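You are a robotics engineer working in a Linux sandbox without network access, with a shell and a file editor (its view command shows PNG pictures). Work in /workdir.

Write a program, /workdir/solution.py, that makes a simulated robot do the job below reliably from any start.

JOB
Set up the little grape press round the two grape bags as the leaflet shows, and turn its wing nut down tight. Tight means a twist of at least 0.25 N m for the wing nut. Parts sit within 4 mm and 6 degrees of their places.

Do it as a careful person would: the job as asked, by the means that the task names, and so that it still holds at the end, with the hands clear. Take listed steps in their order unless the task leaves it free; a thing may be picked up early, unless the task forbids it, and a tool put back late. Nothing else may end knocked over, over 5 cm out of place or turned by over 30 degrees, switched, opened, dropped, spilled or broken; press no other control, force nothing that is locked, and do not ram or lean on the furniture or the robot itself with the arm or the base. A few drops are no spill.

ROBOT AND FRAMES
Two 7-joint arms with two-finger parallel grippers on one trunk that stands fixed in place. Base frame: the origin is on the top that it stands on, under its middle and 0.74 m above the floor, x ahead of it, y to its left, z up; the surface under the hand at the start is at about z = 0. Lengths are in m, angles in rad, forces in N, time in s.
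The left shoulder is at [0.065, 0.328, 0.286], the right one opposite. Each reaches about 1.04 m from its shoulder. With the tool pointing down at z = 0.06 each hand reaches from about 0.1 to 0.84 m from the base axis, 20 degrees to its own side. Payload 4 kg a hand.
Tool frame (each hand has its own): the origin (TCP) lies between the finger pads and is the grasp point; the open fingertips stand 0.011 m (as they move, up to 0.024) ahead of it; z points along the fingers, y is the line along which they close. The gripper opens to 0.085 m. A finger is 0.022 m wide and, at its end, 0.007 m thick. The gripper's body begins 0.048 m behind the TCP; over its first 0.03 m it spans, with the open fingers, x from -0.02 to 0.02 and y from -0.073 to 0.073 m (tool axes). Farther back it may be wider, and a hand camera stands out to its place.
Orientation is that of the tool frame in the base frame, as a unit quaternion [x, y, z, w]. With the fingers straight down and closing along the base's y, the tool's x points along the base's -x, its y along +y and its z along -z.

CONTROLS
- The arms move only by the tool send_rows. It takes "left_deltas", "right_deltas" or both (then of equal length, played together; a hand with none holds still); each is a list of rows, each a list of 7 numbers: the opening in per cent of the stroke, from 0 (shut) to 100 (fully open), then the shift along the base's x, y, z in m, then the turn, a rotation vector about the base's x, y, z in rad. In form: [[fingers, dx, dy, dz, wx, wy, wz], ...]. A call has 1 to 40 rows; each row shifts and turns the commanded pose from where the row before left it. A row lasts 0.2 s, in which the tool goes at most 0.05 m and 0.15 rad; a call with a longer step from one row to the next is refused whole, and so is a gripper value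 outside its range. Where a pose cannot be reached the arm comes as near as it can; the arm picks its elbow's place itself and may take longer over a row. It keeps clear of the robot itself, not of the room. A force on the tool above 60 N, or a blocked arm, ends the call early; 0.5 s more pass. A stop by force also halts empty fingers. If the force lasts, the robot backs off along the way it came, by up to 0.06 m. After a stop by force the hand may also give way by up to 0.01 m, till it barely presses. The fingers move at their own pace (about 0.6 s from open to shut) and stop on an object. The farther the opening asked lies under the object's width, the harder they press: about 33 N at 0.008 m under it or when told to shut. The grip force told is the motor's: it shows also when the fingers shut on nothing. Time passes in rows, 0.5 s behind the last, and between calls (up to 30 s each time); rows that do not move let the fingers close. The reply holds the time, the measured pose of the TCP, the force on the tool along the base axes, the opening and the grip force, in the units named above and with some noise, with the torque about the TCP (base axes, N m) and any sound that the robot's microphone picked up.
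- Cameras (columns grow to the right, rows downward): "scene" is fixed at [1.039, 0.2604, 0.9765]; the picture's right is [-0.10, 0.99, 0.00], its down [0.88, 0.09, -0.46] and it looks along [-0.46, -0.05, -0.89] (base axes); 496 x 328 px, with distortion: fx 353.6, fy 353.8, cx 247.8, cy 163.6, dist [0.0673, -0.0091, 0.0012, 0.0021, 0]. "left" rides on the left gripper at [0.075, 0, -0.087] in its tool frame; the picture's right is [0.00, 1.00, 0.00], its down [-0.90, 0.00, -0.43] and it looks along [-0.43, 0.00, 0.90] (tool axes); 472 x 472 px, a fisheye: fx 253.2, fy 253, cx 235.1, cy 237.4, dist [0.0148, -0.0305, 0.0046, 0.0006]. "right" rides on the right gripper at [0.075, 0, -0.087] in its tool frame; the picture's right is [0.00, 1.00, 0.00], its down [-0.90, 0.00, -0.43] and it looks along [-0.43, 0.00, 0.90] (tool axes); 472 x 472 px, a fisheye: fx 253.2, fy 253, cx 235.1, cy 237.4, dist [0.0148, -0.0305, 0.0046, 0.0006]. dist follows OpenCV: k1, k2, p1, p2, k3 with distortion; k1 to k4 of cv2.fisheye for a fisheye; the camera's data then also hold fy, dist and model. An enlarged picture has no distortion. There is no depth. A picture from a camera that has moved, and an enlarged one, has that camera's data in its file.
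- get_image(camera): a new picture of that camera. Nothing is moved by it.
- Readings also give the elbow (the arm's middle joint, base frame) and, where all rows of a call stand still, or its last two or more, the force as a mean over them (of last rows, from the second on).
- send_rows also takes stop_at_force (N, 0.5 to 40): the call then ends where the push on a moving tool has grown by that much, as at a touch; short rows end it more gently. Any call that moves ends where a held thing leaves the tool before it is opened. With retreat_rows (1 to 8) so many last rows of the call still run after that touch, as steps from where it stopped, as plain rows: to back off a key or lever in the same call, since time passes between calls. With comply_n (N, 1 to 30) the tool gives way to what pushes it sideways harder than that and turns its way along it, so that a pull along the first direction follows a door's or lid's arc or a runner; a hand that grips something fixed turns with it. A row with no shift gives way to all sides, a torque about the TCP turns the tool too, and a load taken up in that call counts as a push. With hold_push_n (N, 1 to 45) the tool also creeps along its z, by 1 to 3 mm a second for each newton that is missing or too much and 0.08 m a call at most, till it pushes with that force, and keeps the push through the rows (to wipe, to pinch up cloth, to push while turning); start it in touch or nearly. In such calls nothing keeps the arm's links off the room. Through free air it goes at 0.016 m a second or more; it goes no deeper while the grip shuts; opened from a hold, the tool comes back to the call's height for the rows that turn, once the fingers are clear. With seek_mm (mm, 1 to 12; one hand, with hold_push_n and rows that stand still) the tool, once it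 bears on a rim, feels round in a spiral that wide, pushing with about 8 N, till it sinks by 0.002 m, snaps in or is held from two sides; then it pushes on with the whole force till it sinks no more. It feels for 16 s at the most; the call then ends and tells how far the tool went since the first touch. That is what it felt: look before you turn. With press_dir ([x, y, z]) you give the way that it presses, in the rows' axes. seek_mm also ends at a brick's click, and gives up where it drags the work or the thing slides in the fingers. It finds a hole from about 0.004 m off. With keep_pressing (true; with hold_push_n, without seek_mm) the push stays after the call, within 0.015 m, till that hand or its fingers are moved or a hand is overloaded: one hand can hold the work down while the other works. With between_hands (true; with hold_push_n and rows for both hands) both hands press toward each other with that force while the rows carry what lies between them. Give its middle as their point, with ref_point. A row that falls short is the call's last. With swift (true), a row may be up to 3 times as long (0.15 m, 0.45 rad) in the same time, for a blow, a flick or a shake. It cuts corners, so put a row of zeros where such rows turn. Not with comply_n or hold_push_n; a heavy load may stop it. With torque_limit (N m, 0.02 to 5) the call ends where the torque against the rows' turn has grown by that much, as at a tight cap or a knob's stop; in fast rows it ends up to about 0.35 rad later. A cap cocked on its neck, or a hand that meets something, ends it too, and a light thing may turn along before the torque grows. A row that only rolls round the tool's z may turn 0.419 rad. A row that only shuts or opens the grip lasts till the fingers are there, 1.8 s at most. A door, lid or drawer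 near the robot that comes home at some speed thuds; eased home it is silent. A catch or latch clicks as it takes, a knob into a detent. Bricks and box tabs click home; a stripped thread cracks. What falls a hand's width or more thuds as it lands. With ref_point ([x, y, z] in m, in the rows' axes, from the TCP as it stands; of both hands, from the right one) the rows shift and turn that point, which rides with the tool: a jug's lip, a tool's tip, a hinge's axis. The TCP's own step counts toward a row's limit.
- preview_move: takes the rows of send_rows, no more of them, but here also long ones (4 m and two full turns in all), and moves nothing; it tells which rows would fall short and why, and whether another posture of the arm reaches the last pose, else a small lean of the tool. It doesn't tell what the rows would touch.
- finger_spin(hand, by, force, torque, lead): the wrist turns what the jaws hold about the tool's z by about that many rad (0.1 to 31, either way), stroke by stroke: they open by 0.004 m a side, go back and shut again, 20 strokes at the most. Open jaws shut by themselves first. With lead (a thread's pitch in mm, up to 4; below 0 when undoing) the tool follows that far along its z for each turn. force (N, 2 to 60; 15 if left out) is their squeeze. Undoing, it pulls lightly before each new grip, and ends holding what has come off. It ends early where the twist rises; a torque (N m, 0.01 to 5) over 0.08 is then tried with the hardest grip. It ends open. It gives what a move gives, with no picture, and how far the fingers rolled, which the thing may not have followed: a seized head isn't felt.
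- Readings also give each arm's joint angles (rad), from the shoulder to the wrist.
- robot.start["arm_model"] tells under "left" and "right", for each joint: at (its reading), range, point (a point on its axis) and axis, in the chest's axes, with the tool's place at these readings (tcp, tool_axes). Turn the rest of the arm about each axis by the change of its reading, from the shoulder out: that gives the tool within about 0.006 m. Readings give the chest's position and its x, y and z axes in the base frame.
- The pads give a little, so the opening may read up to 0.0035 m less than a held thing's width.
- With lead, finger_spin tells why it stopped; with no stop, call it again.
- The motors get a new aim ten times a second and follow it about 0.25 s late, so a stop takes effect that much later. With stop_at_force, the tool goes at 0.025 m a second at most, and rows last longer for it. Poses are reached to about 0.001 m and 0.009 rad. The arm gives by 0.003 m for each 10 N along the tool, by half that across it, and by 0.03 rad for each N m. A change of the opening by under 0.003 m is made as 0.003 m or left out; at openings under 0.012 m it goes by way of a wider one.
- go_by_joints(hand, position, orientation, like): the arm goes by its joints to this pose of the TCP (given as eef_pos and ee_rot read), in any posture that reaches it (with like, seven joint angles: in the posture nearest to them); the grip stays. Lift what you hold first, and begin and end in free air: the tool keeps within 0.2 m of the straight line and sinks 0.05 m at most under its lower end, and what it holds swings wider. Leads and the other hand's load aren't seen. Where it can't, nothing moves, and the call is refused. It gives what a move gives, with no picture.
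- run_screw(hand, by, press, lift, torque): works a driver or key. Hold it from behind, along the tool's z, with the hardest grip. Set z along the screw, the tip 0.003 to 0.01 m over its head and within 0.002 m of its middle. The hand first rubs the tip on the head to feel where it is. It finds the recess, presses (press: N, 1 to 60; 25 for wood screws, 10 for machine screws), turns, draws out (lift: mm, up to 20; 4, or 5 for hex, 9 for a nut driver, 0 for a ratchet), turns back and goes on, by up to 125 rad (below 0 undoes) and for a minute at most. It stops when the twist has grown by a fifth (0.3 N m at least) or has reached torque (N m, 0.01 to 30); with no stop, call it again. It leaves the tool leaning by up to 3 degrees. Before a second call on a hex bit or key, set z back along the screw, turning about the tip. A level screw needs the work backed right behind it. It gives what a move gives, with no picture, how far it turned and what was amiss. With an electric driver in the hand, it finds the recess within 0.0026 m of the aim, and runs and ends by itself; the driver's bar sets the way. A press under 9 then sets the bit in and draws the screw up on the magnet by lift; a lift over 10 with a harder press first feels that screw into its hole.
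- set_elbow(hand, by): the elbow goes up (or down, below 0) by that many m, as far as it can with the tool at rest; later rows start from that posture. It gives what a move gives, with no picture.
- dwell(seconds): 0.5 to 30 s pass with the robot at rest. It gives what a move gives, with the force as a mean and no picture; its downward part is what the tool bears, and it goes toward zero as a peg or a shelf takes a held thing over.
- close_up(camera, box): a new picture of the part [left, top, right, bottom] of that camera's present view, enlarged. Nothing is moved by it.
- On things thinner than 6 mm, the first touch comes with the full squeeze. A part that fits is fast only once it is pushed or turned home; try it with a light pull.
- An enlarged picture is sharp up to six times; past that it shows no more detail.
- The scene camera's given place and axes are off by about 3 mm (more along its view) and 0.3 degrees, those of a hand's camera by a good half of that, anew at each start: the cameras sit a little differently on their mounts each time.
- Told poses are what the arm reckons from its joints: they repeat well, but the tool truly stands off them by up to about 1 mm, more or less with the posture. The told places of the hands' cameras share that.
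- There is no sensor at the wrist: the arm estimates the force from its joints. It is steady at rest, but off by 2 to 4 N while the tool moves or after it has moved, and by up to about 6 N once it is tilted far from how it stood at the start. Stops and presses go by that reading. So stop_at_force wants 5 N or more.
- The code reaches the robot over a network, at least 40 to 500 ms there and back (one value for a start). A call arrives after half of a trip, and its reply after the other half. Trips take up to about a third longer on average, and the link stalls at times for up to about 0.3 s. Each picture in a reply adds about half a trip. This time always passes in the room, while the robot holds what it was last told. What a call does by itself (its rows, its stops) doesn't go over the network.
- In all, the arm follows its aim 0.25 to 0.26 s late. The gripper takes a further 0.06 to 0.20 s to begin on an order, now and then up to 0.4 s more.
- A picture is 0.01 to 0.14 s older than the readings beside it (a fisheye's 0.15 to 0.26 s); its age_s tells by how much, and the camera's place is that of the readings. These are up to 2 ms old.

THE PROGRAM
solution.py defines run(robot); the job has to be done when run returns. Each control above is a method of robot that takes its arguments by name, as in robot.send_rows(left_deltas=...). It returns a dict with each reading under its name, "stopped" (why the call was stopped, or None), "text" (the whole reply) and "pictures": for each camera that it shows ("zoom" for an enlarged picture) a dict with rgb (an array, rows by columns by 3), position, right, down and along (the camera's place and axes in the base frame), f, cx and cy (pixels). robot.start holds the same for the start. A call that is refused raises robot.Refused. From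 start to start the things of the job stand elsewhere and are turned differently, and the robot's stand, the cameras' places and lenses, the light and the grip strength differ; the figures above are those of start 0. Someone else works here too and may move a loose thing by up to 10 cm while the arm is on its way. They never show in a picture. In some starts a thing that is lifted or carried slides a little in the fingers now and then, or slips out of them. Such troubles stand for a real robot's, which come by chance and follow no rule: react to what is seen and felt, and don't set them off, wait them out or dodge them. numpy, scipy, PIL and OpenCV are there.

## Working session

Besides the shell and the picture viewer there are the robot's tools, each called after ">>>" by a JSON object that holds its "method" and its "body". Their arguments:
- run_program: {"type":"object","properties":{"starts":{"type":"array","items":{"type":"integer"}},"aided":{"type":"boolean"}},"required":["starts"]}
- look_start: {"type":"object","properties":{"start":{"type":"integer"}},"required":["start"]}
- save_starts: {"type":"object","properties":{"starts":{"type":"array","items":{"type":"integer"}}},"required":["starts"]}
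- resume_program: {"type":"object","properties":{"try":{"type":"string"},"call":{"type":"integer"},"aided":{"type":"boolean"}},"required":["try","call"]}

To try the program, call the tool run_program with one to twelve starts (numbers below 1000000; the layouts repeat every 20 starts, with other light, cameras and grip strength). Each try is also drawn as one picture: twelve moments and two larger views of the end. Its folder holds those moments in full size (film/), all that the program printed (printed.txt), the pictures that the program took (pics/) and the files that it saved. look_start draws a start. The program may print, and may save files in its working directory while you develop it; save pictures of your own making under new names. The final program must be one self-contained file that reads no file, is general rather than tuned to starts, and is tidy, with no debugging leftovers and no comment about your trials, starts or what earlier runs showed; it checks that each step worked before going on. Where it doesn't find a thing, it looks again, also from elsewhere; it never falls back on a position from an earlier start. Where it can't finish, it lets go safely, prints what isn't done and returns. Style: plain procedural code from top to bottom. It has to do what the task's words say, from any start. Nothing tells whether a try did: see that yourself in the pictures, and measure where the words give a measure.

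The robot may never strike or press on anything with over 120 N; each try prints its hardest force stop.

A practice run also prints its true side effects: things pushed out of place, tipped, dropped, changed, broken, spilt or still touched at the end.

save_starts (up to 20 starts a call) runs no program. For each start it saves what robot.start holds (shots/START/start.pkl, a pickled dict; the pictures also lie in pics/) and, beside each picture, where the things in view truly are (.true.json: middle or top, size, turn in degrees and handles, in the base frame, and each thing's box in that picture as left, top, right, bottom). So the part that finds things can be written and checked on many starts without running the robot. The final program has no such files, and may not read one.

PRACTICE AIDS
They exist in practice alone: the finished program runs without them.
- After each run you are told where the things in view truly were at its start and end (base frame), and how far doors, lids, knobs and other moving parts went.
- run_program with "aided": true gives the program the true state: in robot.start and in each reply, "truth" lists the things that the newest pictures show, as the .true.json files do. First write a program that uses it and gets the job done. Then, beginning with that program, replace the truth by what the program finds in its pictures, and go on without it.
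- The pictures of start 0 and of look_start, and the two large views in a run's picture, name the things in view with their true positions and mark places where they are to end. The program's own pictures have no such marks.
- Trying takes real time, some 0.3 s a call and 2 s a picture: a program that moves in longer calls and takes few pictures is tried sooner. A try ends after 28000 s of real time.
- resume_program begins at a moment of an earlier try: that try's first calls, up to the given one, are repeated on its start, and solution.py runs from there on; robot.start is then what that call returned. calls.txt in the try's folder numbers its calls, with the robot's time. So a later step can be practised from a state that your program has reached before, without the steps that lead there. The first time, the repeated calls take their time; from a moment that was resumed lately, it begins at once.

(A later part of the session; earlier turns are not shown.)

```bash
cd /workdir; cat src/i_work.py src/x_dev.py src/x_run.py
```

```text
# ---------------------------------------------------------------- picking and placing

# how high a part hovers over its place before it is lowered
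HOVER = {"bag": 0.03, "half": 0.03, "staple": 0.04, "board": 0.062, "block": 0.034, "plate": 0.062, "nut": 0.024}
# from how high a part may be let go where the basket leaves the fingers no room
DROPS = {"board": (0, 0.005, 0.01, 0.015)}
FINAL_TORQUE = 0.5


def has_moved(world, hand, thing):
    before = thing["pose"]
    if not locate(world, hand, thing):
        look_for(world, hand, thing)
        return True
    distance, angle = gap(before, thing["pose"])
    return distance > 0.005 or angle > 0.09


def close_on(world, plan):
    """Goes down to the thing of a plan and shuts the fingers. Returns whether they hold it."""
    hand, thing = plan["hand"], plan["thing"]
    world["opening"][hand] = plan["opening"]
    travel(world, hand, above(hand, thing["pose"] @ plan["take"], 0.09))
    if has_moved(world, hand, thing):
        return False
    expect(glide(world, hand, above(hand, thing["pose"] @ plan["take"], 0.035)))
    if has_moved(world, hand, thing):
        return False
    grasp = thing["pose"] @ plan["take"]
    expect(glide(world, hand, above(hand, grasp, 0.03)))
    feel(world, hand, [grasp], 9)
    if gap(tool(world, hand), grasp)[0] < 0.003:
        set_jaws(world, hand, 0)
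        note("grip", jaw_width(world, hand), world["reading"][hand + "_grasp_force"], gap(tool(world, hand), grasp))
        if -0.005 < jaw_width(world, hand) - plan["width"] < 0.004 + 0.02 * gap(plan["take"], plan["grip"])[1]:
            return True
        set_jaws(world, hand, plan["opening"])
    note("missed", gap(tool(world, hand), grasp))
    expect(glide(world, hand, above(hand, grasp, 0.09)))
    has_moved(world, hand, thing)
    return False


def pick(world, make_plan):
    """Takes up the thing of a plan, which is made anew whenever the thing has moved. Returns the plan."""
    for _ in range(5):
        plan = make_plan()
        hand, thing = plan["hand"], plan["thing"]
        note("plan", thing["kind"], hand, round(plan["cost"], 1), thing["pose"][:3, 3], plan["opening"], stances_of(hand, thing["pose"] @ plan["take"])[0], "stop" in plan)
        if close_on(world, plan):
            break
    else:
        raise RuntimeError("the %s cannot be taken up" % thing["kind"])
    world["load"] = thing
    held = inv(plan["grip"]) @ plan["take"] @ inv(tool(world, hand)) @ thing["pose"]
    thing.update(held=held, width=plan["width"], source=thing["pose"])
    expect(glide(world, hand, above(hand, tool(world, hand), 0.04), stride=0.008))
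    thing["pose"] = tool(world, hand) @ thing["held"]
    sight_load(world, hand, [look(world, hand, outline_of(thing))])
    return plan


def release(world, hand):
    """Opens the fingers a little and draws them straight up."""
    load = world["load"]
    load["pose"] = tool(world, hand) @ load["held"]
    set_jaws(world, hand, max(jaw_width(world, hand), load["width"]) + RELEASE)
    world["load"] = None
    feel(world, hand, [above(hand, tool(world, hand), 0.02)], 10)
    expect(glide(world, hand, above(hand, tool(world, hand), 0.06)))


def eyes_near(world, T):
    """The two eyes of the basket that are nearest to a pose."""
    eyes = np.concatenate([apply(t["pose"], EYE * [(1, 1, 1), (-1, 1, 1)]) for t in the_press(world) if t["kind"] == "half"])
    return eyes[np.argsort(np.linalg.norm(eyes - T[:3, 3], axis=1))[:2]]


def target_of(world, kind, place):
    """The pose of a place; for a staple, as the basket's eyes stand."""
    target = the_pan(world)["pose"] @ place
    if kind == "staple":
        eyes = eyes_near(world, target)
        across = np.arctan2(*(eyes[1] - eyes[0])[1::-1]) + np.pi / 2
        return flat(*eyes.mean(0)[:2], target[2, 3], yaw_of(target) + wrap(across - yaw_of(target), np.pi))
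    return target


def aim(world, hand, place):
    """Sights the load and the press together. Returns the load's target."""
    load = world["load"]
    load["pose"] = tool(world, hand) @ load["held"]
    near = apply(target_of(world, load["kind"], place), SHAPES[load["kind"]]["corners"])
    views = [look(world, hand), look(world, hand, np.r_[outline_of(load), near])]
    sight_load(world, hand, views[1:])
    sight_press(world, views)
    if load["kind"] == "staple":
        for half in (t for t in the_press(world) if t["kind"] == "half"):
            before = half["pose"]
            half["pose"], share, count = refit(world, views[1:], half, freedom((0.001, 0.001, 0.0005), (0, 0, 0.7)), search=False)
            note("half", share, count, (half["pose"] - before)[:3, 3] * 1000)
        note("eyes", apply(inv(the_pan(world)["pose"]), eyes_near(world, load["pose"])) * 1000)
    return target_of(world, load["kind"], place)


def lower(world, hand, place, drop):
    """Brings the load over its place in the press and lowers it there."""
    load, kind = world["load"], world["load"]["kind"]
    target, rise = target_of(world, kind, place), HOVER[kind] * UP
    aside = 0.02 * unit((apply(target, SHAPES[kind]["middle"]) - the_pan(world)["pose"][:3, 3]) * (1, 1, 0))
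    if kind in ("plate", "nut"):
        aside = -0.06 * unit((target @ inv(load["held"]))[:3, 0] * (1, 1, 0))
    aside *= kind != "staple"
    travel(world, hand, shifted(target, rise + aside) @ inv(load["held"]))
    for _ in range(3):
        goal = aim(world, hand, place) @ inv(load["held"])
        expect(glide(world, hand, shifted(goal, rise), stride=0.008))
        stop = feel(world, hand, [shifted(goal, rise - 0.007 * UP)], 8) or feel(world, hand, [shifted(goal, rise - 0.011 * UP), shifted(goal, drop * UP)], 8)
        short = tool(world, hand)[2, 3] - goal[2, 3]
        note("lower", (tool(world, hand)[:3, 3] - goal[:3, 3]) * 1000, stop and stop[:60], world["reading"][hand + "_ft_force"])
        if short < drop + 0.003:
            return
        expect(not holds(world, hand) and "the %s has left the fingers" % kind)
        expect(glide(world, hand, shifted(tool(world, hand), rise - short * UP), shifted(goal, rise + aside), stride=0.008))
    raise RuntimeError("the %s does not go down into its place" % kind)


def set_down(world, hand, target):
    """Stands the load on the table."""
    load = world["load"]
    travel(world, hand, above(hand, target @ inv(load["held"]), 0.04))
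    load["pose"] = tool(world, hand) @ load["held"]
    sight_load(world, hand, [look(world, hand, outline_of(load))])
    goal = target @ inv(load["held"])
    feel(world, hand, [above(hand, goal, 0.02), goal], 8)
    release(world, hand)
    load.update(pose=target, astray=False)


def check_place(world, hand, thing, place):
    """Looks at a part that was let go. Returns whether it sits in its place."""
    views = [look(world, hand)]
    thing["pose"] = the_pan(world)["pose"] @ place
    sight_press(world, views)
    target = thing["pose"] = the_pan(world)["pose"] @ place
    thing["pose"], share, count = refit(world, views, thing, freedom((0.005, 0.005, 0.002), (1.5, 1.5, 6)))
    off = middle_of(thing) - middle_of(dict(thing, pose=target))
    note("check", thing["kind"], round(share, 2), count, off * 1000, np.degrees(rotvec((inv(target) @ thing["pose"])[:3, :3])))
    expect(share < 0.45 and "the %s is not seen in its place" % thing["kind"])
    return np.hypot(*off[:2]) < 0.003 and abs(off[2]) < 0.003 and gap(target, thing["pose"])[1] < 0.09


def roll_of(hand, T):
    return stances_of(hand, T)[0, 5]


def regrip_nut(world, hand):
    """Lets go of the wing nut, turns the hand back above its wings, and takes it by the hub again."""
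    nut = world["load"]
    release(world, hand)
    nut["pose"] = flat(*nut["pose"][:3, 3], yaw_of(nut["pose"]))
    views = [look(world, hand, outline_of(nut))]
    nut["pose"], share, _ = refit(world, views, nut, freedom((0.002, 0.002, 0.002), (0, 0, 25)))
    note("nut", round(share, 2), nut["pose"][:3, 3] * 1000, np.degrees(yaw_of(nut["pose"])), [(t["centre"], t["yaw"]) for t in DEV.get("truth", []) if t["name"] == "wing nut"])
    expect(share < 0.45 and "the wing nut is not seen on the spindle")
    grasps = [nut["pose"] @ flat(0, 0, 0.006 + linkage(nut["width"])[1], yaw) @ pose(R=DOWN) for yaw in (0, np.pi)]
    grasp = min(grasps, key=lambda T: abs(roll_of(hand, T) - 0.9))
    world["opening"][hand] = nut["width"] + 0.016
    travel(world, hand, shifted(grasp, 0.045 * UP))
    feel(world, hand, [shifted(grasp, 0.035 * UP), grasp], 9)
    set_jaws(world, hand, 0)
    world["load"], nut["held"] = nut, inv(tool(world, hand)) @ nut["pose"]
    expect(not holds(world, hand) and "the fingers missed the wing nut")


def screw_down(world, hand):
    """Turns the wing nut down in half turns, and slowly at the last, till it is tight."""
    nut, seated = world["load"], False
    for _ in range(60):
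        if roll_of(hand, tool(world, hand)) < -1.35:
            regrip_nut(world, hand)
        T = tool(world, hand)
        stride, torque = (0.02, FINAL_TORQUE) if seated else (0.12, 0.3)
        rows = min(40, int((roll_of(hand, T) + 1.6) / stride) + 1)
        stop = play(world, hand, np.tile([0, 0, 0, 0, 0, -stride], (rows, 1)), hold_push_n=6, torque_limit=torque,
                    ref_point=(T[:3, :3] @ nut["held"][:3, 3] * (1, 1, 0)).tolist())
        nut["pose"] = tool(world, hand) @ nut["held"]
        resists = bool(stop) and "torque" in stop
        note("turn", seated, round(roll_of(hand, tool(world, hand)) - roll_of(hand, T), 3), nut["pose"][:3, 3] * 1000, world["reading"][hand + "_ft_force"], world["reading"][hand + "_wrist_torque"], stop and stop[:70])
        if resists and seated and nut["pose"][2, 3] < the_pan(world)["pose"][2, 3] + NUT_SEAT + 0.003:
            return
        seated = resists
    raise RuntimeError("the wing nut does not get tight")


def fill_a_place(world, step):
    """Brings one more part of a step in, or nearer."""
    kind, places = STEPS[step]
    taken = [thing["seat"] for thing in world["things"] if thing.get("step") == step]
    options = [(T, seat, drop) for seat, place in enumerate(places) if seat not in taken for T in alike(kind, place)
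               for drop in DROPS.get(kind, (0,))]

    def make_plan():
        loose = [thing for thing in world["things"] if thing["kind"] == kind and "step" not in thing]
        expect(not loose and "no %s is found" % kind)
        targets = [(shifted(the_pan(world)["pose"] @ T, drop * UP), 200 * drop) for T, _, drop in options]
        plan = plan_part(world["things"], world["bare"], [t for t in loose if t.get("astray")] or loose, targets)
        expect(not plan and "no grip takes a %s to its place" % kind)
        return plan

    plan = pick(world, make_plan)
    hand, thing = plan["hand"], plan["thing"]
    if "stop" in plan:
        set_down(world, hand, plan["stop"])
        return
    place, seat, drop = options[plan["choice"]]
    lower(world, hand, place, drop)
    if kind == "nut":
        screw_down(world, hand)
        note("tight")
        if "PROBE" in globals(): PROBE(world, hand)
        place = flat(0, 0, NUT_SEAT, yaw_of(inv(the_pan(world)["pose"]) @ thing["pose"]))
    release(world, hand)
    thing["astray"] = True
    if check_place(world, hand, thing, place):
        thing.update(step=step, seat=seat, astray=False)


def put_away(world, hand):
    """Frees the hand: what it still holds is stood on the table."""
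    load = world["load"]
    if load and holds(world, hand):
        spots = free_spots(standing(world), world["bare"], load["kind"])
        targets = [T for spot in spots for T in rests_at(load["kind"], spot, np.eye(4))]
        set_down(world, hand, min(targets, key=lambda T: effort(hand, T @ inv(load["held"]))[0]))
    world["load"] = None


def regroup(world):
    """After a mishap: frees the hand and takes stock anew."""
    put_away(world, world["busy"])
    survey(world)
    sharpen(world)
    note([(t["kind"], np.round(middle_of(t)[:2], 3).tolist(), round(np.degrees(yaw_of(t["pose"])))) for t in world["things"] if "step" not in t])


def begin(robot):
    world = {"robot": robot, "reading": robot.start, "opening": dict.fromkeys(HANDS, STROKE), "load": None, "busy": None,
             "mounts": dict.fromkeys(HANDS, np.eye(4)), "things": [], "bare": np.zeros(TABLE_SIZE, bool)}
    unfold(world)
    survey(world)
    for hand in ("right", "left"):
        calibrate(world, hand)
    sharpen(world)
    return world


import pickle, time, os, json
np.set_printoptions(precision=2, suppress=True, linewidth=200)
DEV = {"calls": 0}


def note(*words):
    print("[%d]" % DEV["calls"], *[np.round(w, 3).tolist() if isinstance(w, (np.ndarray, float, tuple)) and not isinstance(w, str) else str(w).replace("np.float64", "") for w in words], flush=True)


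class Counting:
    def __init__(self, robot):
        self._r = robot
    def __getattr__(self, name):
        value = getattr(self._r, name)
        if name in ("start", "Refused"):
            return DEV.get("start", value) if name == "start" else value
        def call(**kw):
            DEV["calls"] += 1
            reply = value(**kw)
            if "truth" in reply:
                DEV["truth"] = reply["truth"]
            if "sound" in reply["text"] or "heard" in reply["text"]:
                note("SOUND", [l for l in reply["text"].split("\n") if "sound" in l or "heard" in l])
            return reply
        return call


_look = look
def look(world, camera, points=None):
    view = _look(world, camera, points)
    keep = {k: v for k, v in view.items() if k not in ("blockers", "rgb")}
    cv2.imwrite("view%04d.png" % DEV["calls"], view["rgb"][..., ::-1])
    pickle.dump({"view": keep, "things": [{k: v for k, v in t.items() if k != "view"} for t in world["things"]],
                 "load": [t is world["load"] for t in world["things"]], "truth": DEV.get("truth"),
                 "tool": tool(world, camera) if camera in HANDS else None, "width": jaw_width(world, camera) if camera in HANDS else None},
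                open("view%04d.pkl" % DEV["calls"], "wb"))
    return view


def checkpoint(world):
    pickle.dump(({k: v for k, v in world.items() if k != "robot"}, dict(world["robot"].start, pictures={c: dict(p, rgb=0 * p["rgb"]) for c, p in world["robot"].start["pictures"].items()})), open("ckpt%04d.pkl" % DEV["calls"], "wb"))
    note("checkpoint", world["reading"]["t"])


def restore(robot):
    import base64, zlib
    world, DEV["start"] = pickle.loads(zlib.decompress(base64.b64decode(CKPT[1])))
    DEV["calls"] = CKPT[0]
    world["robot"] = robot
    return world


def PROBE(world, hand):
    r = world["robot"]
    r0 = roll_of(hand, tool(world, hand))
    for k in range(8):
        play(world, hand, [[0, 0, 0, 0, 0, -0.01 * (k > 0)]] + [[0] * 6] * 6)
        note("probe", round(roll_of(hand, tool(world, hand)) - r0, 4), world["reading"][hand + "_wrist_torque"], jaw_width(world, hand))


def run(robot):
    robot = Counting(robot)
    world = restore(robot) if robot.start["t"] > 1 else begin(robot)
    note([(t["kind"], np.round(middle_of(t)[:2], 3).tolist(), round(np.degrees(yaw_of(t["pose"])))) for t in world["things"]])
    mishaps = 0
    for step, (kind, places) in enumerate(STEPS):
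        for _ in range(len(places) + 4):
            if sum(t.get("step") == step for t in world["things"]) < len(places):
                checkpoint(world)
                try:
                    fill_a_place(world, step)
                except (RuntimeError, robot.Refused) as trouble:
                    note("TROUBLE", str(trouble)[:200], tool(world, world["busy"])[:3, 3])
                    look(world, world["busy"]); look(world, "scene")
                    note("truth", [t for t in DEV.get("truth", []) if kind in t["name"]])
                    mishaps += 1
                    if mishaps > 2:
                        return
                    regroup(world)
    travel(world, world["busy"], poses_of(world["busy"], PARKED[world["busy"]])[0])
    print("END", [sum(t.get("step") == step for t in world["things"]) for step in range(8)], mishaps)
```

```bash
cd /workdir; cat src/c_fit.py src/d_find.py; cat t_plan.py t_pocket.py dev.py
```

```text
# ---------------------------------------------------------------- fitting models to pictures

def project(view, points):
    """Pixels of points given in the base frame."""
    x, y, z = apply(inv(view["pose"]), np.atleast_2d(points)).T
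    k = view.get("dist")
    if view.get("model") == "fisheye":
        r = np.hypot(x, y) + 1e-12
        a = np.arctan2(r, z)
        scale = a * (1 + a * a * (k[0] + a * a * (k[1] + a * a * (k[2] + a * a * k[3])))) / r
        u, v = x * scale, y * scale
    else:
        u, v = x / np.maximum(z, 1e-3), y / np.maximum(z, 1e-3)
        if k is not None:
            r2 = np.minimum(u * u + v * v, 2.0)
            scale = 1 + r2 * (k[0] + r2 * (k[1] + r2 * k[4]))
            u, v = (u * scale + 2 * k[2] * u * v + k[3] * (r2 + 2 * u * u),
                    v * scale + 2 * k[3] * u * v + k[2] * (r2 + 2 * v * v))
    return np.stack([view["cx"] + view["f"] * u, view["cy"] + view.get("fy", view["f"]) * v], 1)


def in_picture(view, pixels, border=3):
    rows, cols = view["rgb"].shape[:2]
    inside = ((pixels >= border) & (pixels <= np.array([cols, rows]) - 1 - border)).all(1)
    if view.get("model") == "fisheye":
        inside &= np.hypot(pixels[:, 0] - view["cx"], pixels[:, 1] - view["cy"]) < 1.08 * view["f"]
    return inside


def sample(image, pixels):
    flat_pixels = np.asarray(pixels, np.float32).reshape(-1, 2)
    padded = np.resize(flat_pixels, (len(flat_pixels) // 1000 + 1, 1000, 2))
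    values = cv2.remap(image, padded, None, cv2.INTER_LINEAR, borderMode=cv2.BORDER_REPLICATE)
    return values.reshape(-1, *image.shape[2:])[:len(flat_pixels)].reshape(*pixels.shape[:-1], *image.shape[2:])


def seen_edges(view, shape, T, blockers=()):
    """Indices of the model's edge points that a view shows."""
    eye = view["pose"][:3, 3]
    facing = np.einsum("nfk,nk->nf", shape["faces"], apply(inv(T), eye) - shape["points"]) > 0
    index = np.flatnonzero((facing[:, 0] != facing[:, 1]) | (shape["crease"] & facing[:, 0]))
    index = index[in_picture(view, project(view, apply(T, shape["points"][index])))]
    blockers = [(shape, T, -0.0002), *blockers, *view.get("blockers", ())]
    return index[~hidden(apply(T, shape["points"][index]), eye, blockers)]


def edge_profiles(view, shape, T, reach, blockers=()):
    """Contrast across each visible edge, out to reach metres on either side, and how a shift moves the edge."""
    index = seen_edges(view, shape, T, blockers)
    points = apply(T, shape["points"][index])
    pixels = project(view, points)
    moves = np.stack([project(view, points + 1e-5 * axis) - pixels for axis in np.eye(3)], 2) / 1e-5
    along = np.einsum("nij,nj->ni", moves, shape["runs"][index] @ T[:3, :3].T)
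    scale = np.linalg.norm(moves, axis=(1, 2)) / np.sqrt(2)
    keep = np.linalg.norm(along, axis=1) > 0.25 * scale
    if keep.sum() < 5:
        return None
    index, points, pixels, moves, along = index[keep], points[keep], pixels[keep], moves[keep], unit(along[keep])
    across = np.stack([along[:, 1], -along[:, 0]], 1)
    scale = float(np.median(scale))
    step = max(0.6, reach * scale / 28)
    count = int(max(6, reach * scale / step)) + 2
    offsets = step * np.arange(-count, count + 1)
    image = cv2.GaussianBlur(view["rgb"].astype(np.float32), (0, 0), max(0.7, 0.7 * step))
    line = pixels[:, None] + offsets[None, :, None] * across[:, None]
    spread = max(1.0, 0.001 * scale)
    colour = sum(sample(image, line + s * spread * along[:, None]) for s in (-1, 0, 1)) / 3
    change = (colour[:, 2:] - colour[:, :-2]) @ CONTRAST / (colour[:, 1:-1].mean(2, keepdims=True) + 25)
    strength = np.linalg.norm(change, axis=2) * max(1.0, 1.1 / step)
    return {"index": index, "points": points, "pixels": pixels, "across": across, "strength": strength, "step": step,
            "scale": scale, "slope": np.einsum("ni,nij->nj", across, moves)}


def edge_peaks(profile):
    """Offsets in pixels of the contrast peaks across each edge, and how much each counts (0 to 1)."""
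    s = profile["strength"]
    before, here, after = s[:, :-2], s[:, 1:-1], s[:, 2:]
    fine = np.clip(0.5 * (before - after) / np.minimum(before - 2 * here + after, -1e-9), -0.5, 0.5)
    offsets = (np.arange(here.shape[1]) - here.shape[1] // 2 + fine) * profile["step"]
    weight = here ** 2 / (here ** 2 + 0.07 ** 2) * (0.6 + 0.4 * here / (here + 0.3))
    return offsets, np.where((here >= before) & (here > after), weight, 0)


def pull(profile, moved, width):
    """For edges moved by so many pixels: what is left to the nearest good peak, and its weight."""
    if "peaks" not in profile:
        profile["peaks"] = edge_peaks(profile)
    offsets, weight = profile["peaks"]
    rest = offsets - moved[:, None]
    near = weight * np.exp(-0.5 * (rest / width) ** 2)
    rows, best = np.arange(len(rest)), near.argmax(1)
    return rest[rows, best], near[rows, best]


def twist_slope(profile, about):
    return np.c_[profile["slope"], np.cross(profile["points"] - about, profile["slope"])]


def freedom(shifts, turns, axes=np.eye(3)):
    """Twists by which a pose is unsure: shifts along and turns (degrees) about the given axes."""
    spans = np.zeros((6, 6))
    spans[:3, :3], spans[3:, 3:] = axes * shifts, axes * np.radians(turns)
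    return spans[:, np.abs(spans).sum(0) > 0]


def coarse_search(profiles, spans, about, size):
    """The twist, out of a grid over the three widest freedoms, that lays the most edges on contrast."""
    moves = np.linalg.norm(spans[:3], axis=0) + size * np.linalg.norm(spans[3:], axis=0)
    wide = np.argsort(-moves)[:3]
    cell = max(0.0006, (np.prod(2 * moves[wide]) / 6000) ** (1 / len(wide)))
    grid = np.array(list(itertools.product(*[np.linspace(-1, 1, 2 * int(m / cell) + 1) * (m >= cell)
                                             for m in moves[wide]])))
    twists = grid @ spans[:, wide].T
    total, count = np.zeros(len(grid)), 0
    for profile in profiles:
        some = slice(None, None, len(profile["index"]) // 300 + 1)
        offsets, weight = (a[some] for a in edge_peaks(profile))
        width = max(0.6 * cell * profile["scale"] / profile["step"], 1.0)
        places = np.arange(weight.shape[1])
        near = (weight[:, None, :] * np.exp(-0.5 * ((places[:, None] - places) / width) ** 2)).max(2)
        near[:, [0, -1]] = 0
        moved = twist_slope(profile, about)[some] @ twists.T / profile["step"] + len(places) // 2
        total += np.take_along_axis(near, np.clip(np.rint(moved), 0, len(places) - 1).astype(int), 1).sum(0)
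        count += len(near)
    return twists[np.argmax(total / count - 0.02 * (grid ** 2).sum(1))]


def fit(views, shape, T, spans, blockers=(), about=None, search=True):
    """Moves a model within its freedoms till its edges lie on those in the views.

    Returns the pose, the share of its visible edge points that found an edge, and their number."""
    start, anchor = T, shape["middle"] if about is None else apply(inv(T), about)
    size = 0.7 * shape["radius"]
    for span in ((spans, 0.4 * spans) if search else ()):
        about = apply(T, anchor)
        reach = np.linalg.norm(span[:3], axis=0).max() * 1.4 + size * np.linalg.norm(span[3:], axis=0).max()
        profiles = [p for p in (edge_profiles(v, shape, T, reach + 0.001, blockers) for v in views) if p]
        if profiles:
            T = twisted(T, coarse_search(profiles, span, about, size), about)
    share, count = 0.0, 0
    for width in (0.0009, 0.0005, 0.00035):
        about = apply(T, anchor)
        profiles = [p for p in (edge_profiles(v, shape, T, 4 * width, blockers) for v in views) if p]
        if not profiles:
            return start, 0.0, 0
        so_far = np.r_[about - apply(start, anchor), rotvec(T[:3, :3] @ start[:3, :3].T)]
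        so_far = np.linalg.lstsq(spans, so_far, rcond=None)[0]
        x = np.zeros(spans.shape[1])
        for _ in range(5):
            normal, right, found = 4 * np.eye(len(x)), -4 * (so_far + x), []
            for profile in profiles:
                slope = twist_slope(profile, about) @ spans
                pixels = max(width * profile["scale"], 0.8)
                rest, weight = pull(profile, slope @ x, pixels)
                found.append(weight)
                weight = weight / max(0.0007 * profile["scale"], 1.5) ** 2
                normal += slope.T @ (weight[:, None] * slope)
                right += slope.T @ (weight * rest)
            x += np.linalg.solve(normal, right)
        T = twisted(T, spans @ x, about)
        share, count = np.mean(np.concatenate(found) > 0.15), sum(map(len, found))
    return T, share, count



# ---------------------------------------------------------------- finding things by colour and outline

# log(red / green), log(blue / green) and log(green), each against the table's, and how much they spread
COLOURS = {"table": ((0, 0, -0.15), (0.06, 0.05, 0.45)), "red": ((0.95, -0.14, -0.6), (0.16, 0.08, 0.6)),
           "purple": ((0.6, 0.08, -0.5), (0.13, 0.06, 0.6)), "wood": ((0.48, -0.39, -0.3), (0.09, 0.09, 0.55)),
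           "yellow": ((0.48, -0.9, 0), (0.12, 0.18, 0.55)), "dark": ((0.19, -0.11, -0.8), (0.07, 0.06, 0.35)),
           "pale": ((0.24, -0.19, 0.25), (0.06, 0.07, 0.3))}
CODES = {name: code for code, name in enumerate(COLOURS)}
LOOKS = {"pan": ("red",), "bag": ("purple",), "half": ("wood", "dark"), "staple": ("yellow",), "board": ("wood",),
         "block": ("wood",), "plate": ("dark",), "nut": ("red",), "holder": ("wood", "yellow")}
YAWS = {"pan": range(0, 360, 6), "half": range(0, 360, 10), "board": range(0, 360, 10), "plate": (0,)}
TABLE_LOW, TABLE_CELL, TABLE_SIZE = np.array([-0.35, -0.9]), 0.005, (290, 400)


def colours_at(view, points):
    """The code of the colour that a view shows at each point; -1 outside of the picture."""
    if "shades" not in view:
        rgb = cv2.GaussianBlur(view["rgb"].astype(np.float32), (0, 0), 0.6) + 4
        blue = rgb[(rgb[..., 2] > 1.25 * rgb[..., 0]) & (rgb[..., 1] > 40)]
        red, green, blue = np.moveaxis(np.log(rgb / (np.median(blue, 0) if len(blue) else 100)), 2, 0)
        view["shades"] = np.dstack([red - green, blue - green, green])
    pixels = project(view, points.reshape(-1, 3))
    shades = sample(view["shades"], pixels)
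    codes = np.argmin([(((shades - mean) / spread) ** 2).sum(1) for mean, spread in np.float32(list(COLOURS.values()))], 0)
    return np.where(in_picture(view, pixels), codes, -1).reshape(points.shape[:-1])


def ground_grid(low, cell, size):
    return np.dstack([low + cell * np.moveaxis(np.mgrid[:size[0], :size[1]], 0, 2), np.zeros(size)])


def from_above(view, grid, blockers=()):
    """The colours of a view laid out over the table top; -1 where a known thing hides it."""
    codes, coarse = colours_at(view, grid), grid[1::3, 1::3]
    covered = hidden(coarse.reshape(-1, 3), view["pose"][:3, 3], [*blockers, *view["blockers"]])
    covered = cv2.resize(covered.reshape(coarse.shape[:2]).astype(np.float32), codes.shape[::-1])
    return np.where(covered > 0.2, -1, codes)


def shadow(shape, T, eye, cell):
    """A model's outline as it covers the table from the eye: a mask, and the place of its first cell."""
    def cast(points):
        points = apply(T, points)
        return eye[:2] + (points[:, :2] - eye[:2]) * eye[2] / np.maximum(eye[2] - points[:, 2:], 0.3 * eye[2])

    pieces = [piece for piece in shape["pieces"] if piece["colour"] not in (None, "pale")]
    corners = cast(np.concatenate([piece["corners"] for piece in pieces]))
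    low = corners.min(0) - 6 * cell
    mask = np.zeros((np.ptp(corners, axis=0) / cell).astype(int) + 13, np.uint8)
    for piece in pieces:
        for ring in [piece["corners"]] if piece["solid"] else piece["rings"]:
            cells = np.rint(16 * (cast(ring) - low)[:, ::-1] / cell).astype(np.int32)
            cv2.fillPoly(mask, [cv2.convexHull(cells) if piece["solid"] else cells], 1, shift=4)
    return mask, low


def match_blob(kind, rests, eye, codes, blob, low, cell):
    """Poses in which a part would explain a patch of its colour: score, pose and the cells that it claims."""
    shape, own = SHAPES[kind], np.isin(codes, [CODES[name] for name in LOOKS[kind]])
    cases = [own, codes == CODES["table"], codes == -1, codes == CODES["pale"]]
    inside = np.select(cases, [1, -1, 0, -0.5], -0.2).astype(np.float32)
    around = np.select(cases, [-1, 1, 0, 0], 0.8 if kind == "staple" else 0.4).astype(np.float32)
    spot, found = low + cell * blob.mean(0), []
    for T in (flat(0, 0, 0, np.radians(yaw)) @ rest for rest in rests
              for yaw in (YAWS.get(kind, range(0, 180, 10)) if rest[2, 2] > 0.99 else range(0, 360, 10))):
        middle = apply(T, shape["middle"] * (1, 1, 0.5 if kind == "pan" else 1))
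        shrink = 1 - middle[2] / eye[2]
        T = shifted(T, np.r_[eye[:2] + (spot - eye[:2]) * shrink - middle[:2], 0])
        mask, corner = shadow(shape, T, eye, cell)
        if not 0.12 < len(blob) / mask.sum() < 25:
            continue
        core = cv2.erode(mask, np.ones((2, 2), np.uint8)) if mask.sum() > 60 else mask
        band = cv2.dilate(mask, np.ones((7, 7), np.uint8)) - mask
        slack = np.maximum(np.ptp(blob, axis=0) - mask.shape, 0) // 2 + np.array(mask.shape) // 4 + 3
        a = np.maximum(np.rint((corner - low) / cell).astype(int) - slack, 0)
        window = tuple(slice(i, i + n) for i, n in zip(a, mask.shape + 2 * slack))
        if (np.array(inside[window].shape) < mask.shape).any():
            continue
        scores = sum(cv2.matchTemplate(signs[window], np.float32(weights / weights.sum() / 2), cv2.TM_CCORR)
                     for signs, weights in ((inside, core), (around, band)))
        at = a + np.unravel_index(scores.argmax(), scores.shape)
        cells = tuple((np.argwhere(mask) + at).T)
        found.append((scores.max(), kind, shifted(T, np.r_[(low + cell * at - corner) * shrink, 0]),
                      tuple(index[own[cells]] for index in cells)))
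    return found


def find_things(view, wanted, centre, size, cell, blockers=()):
    """What a view shows, out to size from the centre, of the wanted kinds (each with the ways that it may rest)."""
    low, count = np.asarray(centre)[:2] - size, int(2 * size / cell)
    codes, guesses = from_above(view, ground_grid(low, cell, (count, count)), blockers), []
    near_table = cv2.dilate((codes == CODES["table"]).astype(np.uint8), np.ones((int(0.06 / cell),) * 2, np.uint8))
    for kind, rests in wanted.items():
        patches = cv2.morphologyEx((codes == CODES[LOOKS[kind][0]]).astype(np.uint8), cv2.MORPH_OPEN, np.ones((2, 2)))
        patches = cv2.morphologyEx(patches, cv2.MORPH_CLOSE, np.ones((5, 5) if kind == "half" else (2, 2)))
        _, labels, stats, _ = cv2.connectedComponentsWithStats(patches)
        for label in np.flatnonzero(stats[1:, cv2.CC_STAT_AREA] * cell ** 2 > 0.02 * SHAPES[kind]["radius"] ** 2 + 1e-4):
            blob = np.argwhere(labels == label + 1)
            if near_table[tuple(blob.T)].mean() > (0.3 if kind == "pan" else 0.6):
                guesses += match_blob(kind, rests, view["pose"][:3, 3], codes, blob, low, cell)
    claimed, found = np.zeros((2, *codes.shape), bool), []
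    for score, kind, T, cells in sorted(guesses, key=lambda guess: -guess[0]):
        taken = claimed[int(kind == "staple")]
        if score > 0.4 and len(cells[0]) and taken[cells].mean() < 0.25:
            taken[cells] = True
            found.append({"kind": kind, "pose": T, "score": float(score)})
    return found


def table_seen(view):
    """The cells of the table map in which a view shows bare table."""
    return from_above(view, ground_grid(TABLE_LOW, TABLE_CELL, TABLE_SIZE)) == CODES["table"]


def on_table(table, points):
    cells = np.clip(np.rint((points[..., :2] - TABLE_LOW) / TABLE_CELL).astype(int), 0, np.array(TABLE_SIZE) - 1)
    return table[cells[..., 0], cells[..., 1]]


def table_top(bare):
    """The whole of the table, from the cells that were seen bare."""
    _, labels, stats, _ = cv2.connectedComponentsWithStats(cv2.morphologyEx(np.uint8(bare), cv2.MORPH_OPEN, np.ones((5, 5))))
    cells = np.argwhere((labels > 0) & (stats[labels, cv2.CC_STAT_AREA] > 500))[:, ::-1]
    top = np.zeros(TABLE_SIZE, np.uint8)
    if len(cells):
        cv2.fillPoly(top, [cv2.convexHull(np.int32(cells))], 1)
    return cv2.erode(top, np.ones((7, 7), np.uint8)) > 0


def find_leaflet(views, table):
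    """The leaflet: a pale sheet with rows of drawings that rises from a straight line on the table."""
    def placed(guesses, points):
        c, s = np.cos(guesses[:, 2:]), np.sin(guesses[:, 2:])
        return np.dstack([guesses[:, :1] + c * points[:, 0] - s * points[:, 1],
                          guesses[:, 1:2] + s * points[:, 0] + c * points[:, 1], 0 * c + points[:, 2]])

    def on_foot(guesses):
        front, back = (placed(guesses, np.c_[np.linspace(-0.19, 0.19, 7), np.full(7, y), np.zeros(7)])
                       for y in (-0.115, -0.08))
        return on_table(table, front).mean(1) - on_table(table, back).mean(1)

    def rated(guesses):
        total = on_foot(guesses)
        for view in views:
            paper, ink = (colours_at(view, placed(guesses, points)) for points in (blanks, drawings))
            total += 0.5 * ((paper == CODES["pale"]).mean(1) - (paper == CODES["table"]).mean(1)
                            + np.isin(ink, (CODES["red"], CODES["wood"])).mean(1)
                            - np.isin(ink, (CODES["pale"], CODES["table"])).mean(1))
        return total

    drawings = np.array([piece["middle"] for piece in SHAPES["leaflet"]["pieces"] if piece["colour"] == "print"])
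    blanks = apply(LEAFLET_FACE, [(x, y, 0) for x in (-0.2, -0.103, 0, 0.1, 0.2) for y in (0.015, 0.11, 0.2, 0.295)])
    guesses = np.mgrid[-0.15:0.9:0.015, -0.7:0.9:0.015, 0:2 * np.pi:np.pi / 30].reshape(3, -1).T
    guesses = guesses[np.argsort(-on_foot(guesses))[:8000]]
    for step in (0.007, 0.003):
        best = guesses[np.argsort(-rated(guesses))[:12]]
        guesses = (best[:, None] + np.mgrid[-2:3, -2:3, -2:3].reshape(3, -1).T * (step, step, 4 * step)).reshape(-1, 3)
    scores = rated(guesses)
    x, y, yaw = guesses[scores.argmax()]
    return {"kind": "leaflet", "pose": flat(x, y, 0, yaw), "score": scores.max()}
from dev import *
load('a_geom','b_shapes','c_fit','d_find','e_reach','f_plan'); globals().update(G)
np.set_printoptions(precision=2,suppress=True,linewidth=160)
HOVER = {"bag": 0.03, "half": 0.03, "staple": 0.04, "board": 0.062, "block": 0.034, "plate": 0.062, "nut": 0.024}
PARKED = {"left": np.array([1.3, 0.32, 0.42, 0, 0, 0]), "right": np.array([-1.3, 0.32, 0.42, 0, 0, 0])}
def fake_table(th):
    m=np.zeros(TABLE_SIZE,np.uint8);pts=np.array([(t['pose'][:2,3]-TABLE_LOW)/TABLE_CELL for t in th])[:,::-1].astype(np.int32)
    cv2.fillPoly(m,[cv2.convexHull(pts)],1);return cv2.dilate(m,np.ones((25,25),np.uint8))>0
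if __name__=='__main__':
  ims=[]
  for s in map(int,sys.argv[1:]):
    th=layout(s);pan=[t for t in th if t['kind']=='pan'][0]['pose'];t0=time.time();out=[];table=fake_table(th);tr=0
    g0=whole_relief(th,'left');im=np.dstack([np.clip(g0[0]*1500,0,255)]*2+[on_table(table,ground_grid(g0['low'],g0['cell'],g0[0].shape))*90]).astype(np.uint8);im=cv2.resize(im,None,fx=2,fy=2)
    for kind,places in STEPS:
        places=list(places)
        while places:
            drops=(0,.005,.01,.015) if kind=='board' else (0,)
            tg=[(shifted(T,d*UP),200*d,n) for n,P in enumerate(places) for T in alike(kind,pan@P) for d in drops]
            loose=[t for t in th if t['kind']==kind and not t.get('placed')]
            p=plan_part(th,table,loose,[x[:2] for x in tg])
            if not p:
                out.append(f'{kind}:NONE{loose[0]["pose"][:2,3]}'); t=loose[0];t['pose']=pan@places.pop(0);t['placed']=1;continue
            t=p['thing'];h=p['hand'];g=p['grip'];t1=time.time()
            goal=p['stop'] if 'stop' in p else tg[p['choice']][0]
            r0=find_route(h,poses_of(h,PARKED[h])[0],above(h,t['pose']@p['take'],.09),skin(gripper(p['opening']))[::3],np.zeros((0,3)),whole_relief(th,h),table)
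            ld=apply(inv(g),skin(SHAPES[kind])[::3])
            r=find_route(h,above(h,t['pose']@p['take'],.04),shifted(goal,HOVER[kind]*UP)@g,skin(gripper(p['width']))[::3],ld,whole_relief([u for u in th if u is not t],h),table)
            tr+=time.time()-t1
            if r:
                P=riding(r[1],ld)
                for q,z in zip(P.mean(1),P[...,2].min(1)): cv2.circle(im,tuple(int(c) for c in (2*(q[:2]-g0['low'])/g0['cell'])[::-1]),2,(int(min(255,z*1500)),int(max(0,255-z*1500)),0),-1)
            out.append('%s:%s%.1f%s%s%s'%(kind[:3],h[0],p['cost'],'' if r0 else ' NOAPPROACH','' if r else ' NOROUTE',' RELAY%.2f'%gap(p['take'],g)[1] if 'stop' in p else ''))
            if 'stop' in p: t['pose']=p['stop'];continue
            t['pose']=pan@places.pop(tg[p['choice']][2]);t['placed']=1
    print(s,'%.0fs/%.0fs'%(time.time()-t0,tr),*out,flush=True)
    Image.fromarray(im[250:850,180:800]).save(f'v/route{s}.png')
from t_plan import *
ims=[]
for s,kind in ((5,'plate'),(8,'plate'),(10,'plate'),(2,'half')):
    th=layout(s);pan=[t for t in th if t['kind']=='pan'][0]['pose'];table=fake_table(th)
    t=min([t for t in th if t['kind']==kind],key=lambda t:t['pose'][0,3])
    if kind=='plate': th=[u for u in th if u['kind'] in('pan','leaflet','nut','holder','plate')]
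    places=dict(STEPS)[kind];tg=[(T,0) for P in places for T in alike(kind,pan@P)]
    p=plan_move(th,t,tg);h=p['hand'];P=t['pose']@p['take']
    print(s,t['pose'][:2,3],h,p['cost'],stances_of(h,P),stances_of(h,tg[p['choice']][0]@p['grip']),strain(stances_of(h,[P,above(h,P,.09)])))
    g=whole_relief(th,h);im=np.dstack([np.clip(g[0]*500,0,255)]*2+[on_table(table,ground_grid(g['low'],g['cell'],g[0].shape))*90]).astype(np.uint8);im=cv2.resize(im,None,fx=3,fy=3,interpolation=0)
    for q in np.r_[apply(P,skin(gripper(p['opening']))[::3]),arm_points(h,stances_of(h,P))[0]]: cv2.circle(im,tuple(int(c) for c in (3*(q[:2]-g['low'])/g['cell'])[::-1]),1,(255,0,0),-1)
    ims.append(im[330:900,300:1000])
sheet(ims,2,'a.png')
import pickle,json,glob,sys,time
from PIL import Image
def load(*names):
    for n in names: exec(compile(open(f'/workdir/src/{n}.py').read(),n,'exec'),G)
G={}
def mkview(pic,cam=None):
    import numpy as np
    from scipy.spatial.transform import Rotation
    v=dict(pic); R=Rotation.from_matrix(np.stack([pic['right'],pic['down'],pic['along']],1)).as_matrix()
    v['pose']=G['pose'](pic['position'],R); v['camera']=cam
    return v
def overlay(view,items,sc=2,blockers=()):
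    import numpy as np,cv2
    im=cv2.resize(view['rgb'],None,fx=sc,fy=sc,interpolation=cv2.INTER_CUBIC)
    for k,(m,T) in enumerate(items):
        i=G['seen_edges'](view,m,T,blockers)
        if not len(i): continue
        for p in G['project'](view,G['apply'](T,m['points'][i])):
            cv2.circle(im,(int(((p[0]+.5)*sc-.5)*16),int(((p[1]+.5)*sc-.5)*16)),int(8*sc),[(0,255,0),(255,255,0),(0,255,255)][k%3],-1,cv2.LINE_AA,4)
    return im
def sheet(ims,cols,name,sc=1):
    w=max(i.shape[1] for i in ims);h=max(i.shape[0] for i in ims)
    M=Image.new('RGB',(w*cols,h*((len(ims)+cols-1)//cols)))
    for i,m in enumerate(ims): M.paste(Image.fromarray(m),((i%cols)*w,(i//cols)*h))
    if sc!=1: M=M.resize((int(M.width*sc),int(M.height*sc)),Image.LANCZOS)
    M.save('/workdir/v/'+name)
NAME={'press pan':'pan','basket half':'half','staple':'staple','grape bag':'bag','press board':'board','press block':'block','thrust plate':'plate','wing nut':'nut','leaflet':'leaflet'}
def truth_poses(things):
    import numpy as np
    out=[]
    for t in things:
        k=NAME.get(t['name'])
        if not k: continue
        m=G['SHAPES'][k]['middle'] if k!='leaflet' else np.zeros(3)
        out.append((k,G['flat'](*t['centre'][:2],t['foot_top_z'][0],np.radians(t['yaw']))@G['flat'](-m[0],-m[1]),t))
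    return out
def start_truth(s):
    seen={}
    for c in ('scene','left','right'):
        for t in json.load(open(f'/workdir/shots/{s}/pics/000_{c}.true.json'))['things']: seen[tuple(t['centre'])]=t
    return truth_poses(seen.values())
def layout(s):
    import numpy as np
    th=[{'kind':k,'pose':T} for k,T,_ in start_truth(s)]
    st=[t['pose'] for t in th if t['kind']=='staple']
    th.append({'kind':'holder','pose':G['flat'](*((st[0]+st[1])[:2,3]/2),0,G['yaw_of'](st[0])+np.pi/2)})
    return th
```

View /workdir/start0/pics/000_scene.png

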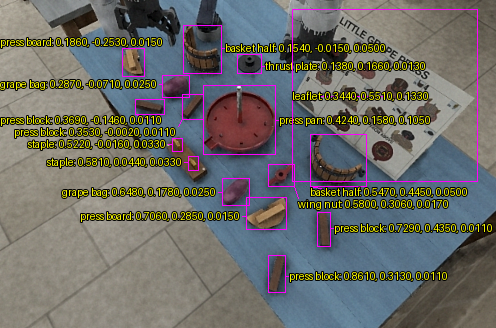

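```bash
cd /workdir; python t_pocket.py
```

```text
5 [-0.07 -0.18] right 1.5787404416498596 [[ 2.27  0.3   0.04  0.02  0.31 -0.07]] [[ 1.1   0.57  0.21 -0.31 -0.    1.57]] [0.39 0.38]
8 [-0.04 -0.14] right 1.5254124060932561 [[ 2.23  0.3   0.04 -0.13  0.28  0.44]] [[ 1.14  0.65  0.21 -0.29  0.12  1.18]] [0.36 0.33]
10 [-0.05 -0.24] left 3.1431738737468953 [[-1.5   0.48  0.02 -0.47 -0.23  2.02]] [[-0.87  0.55  0.18  0.36  0.38 -0.75]] [0.36 0.16]
2 [0.07 0.07] left 1.0395576454287758 [[-1.4   0.37  0.12  0.09  0.3  -0.3 ]] [[-0.44  0.33  0.16  0.29  0.13 -1.16]] [0. 0.]
```

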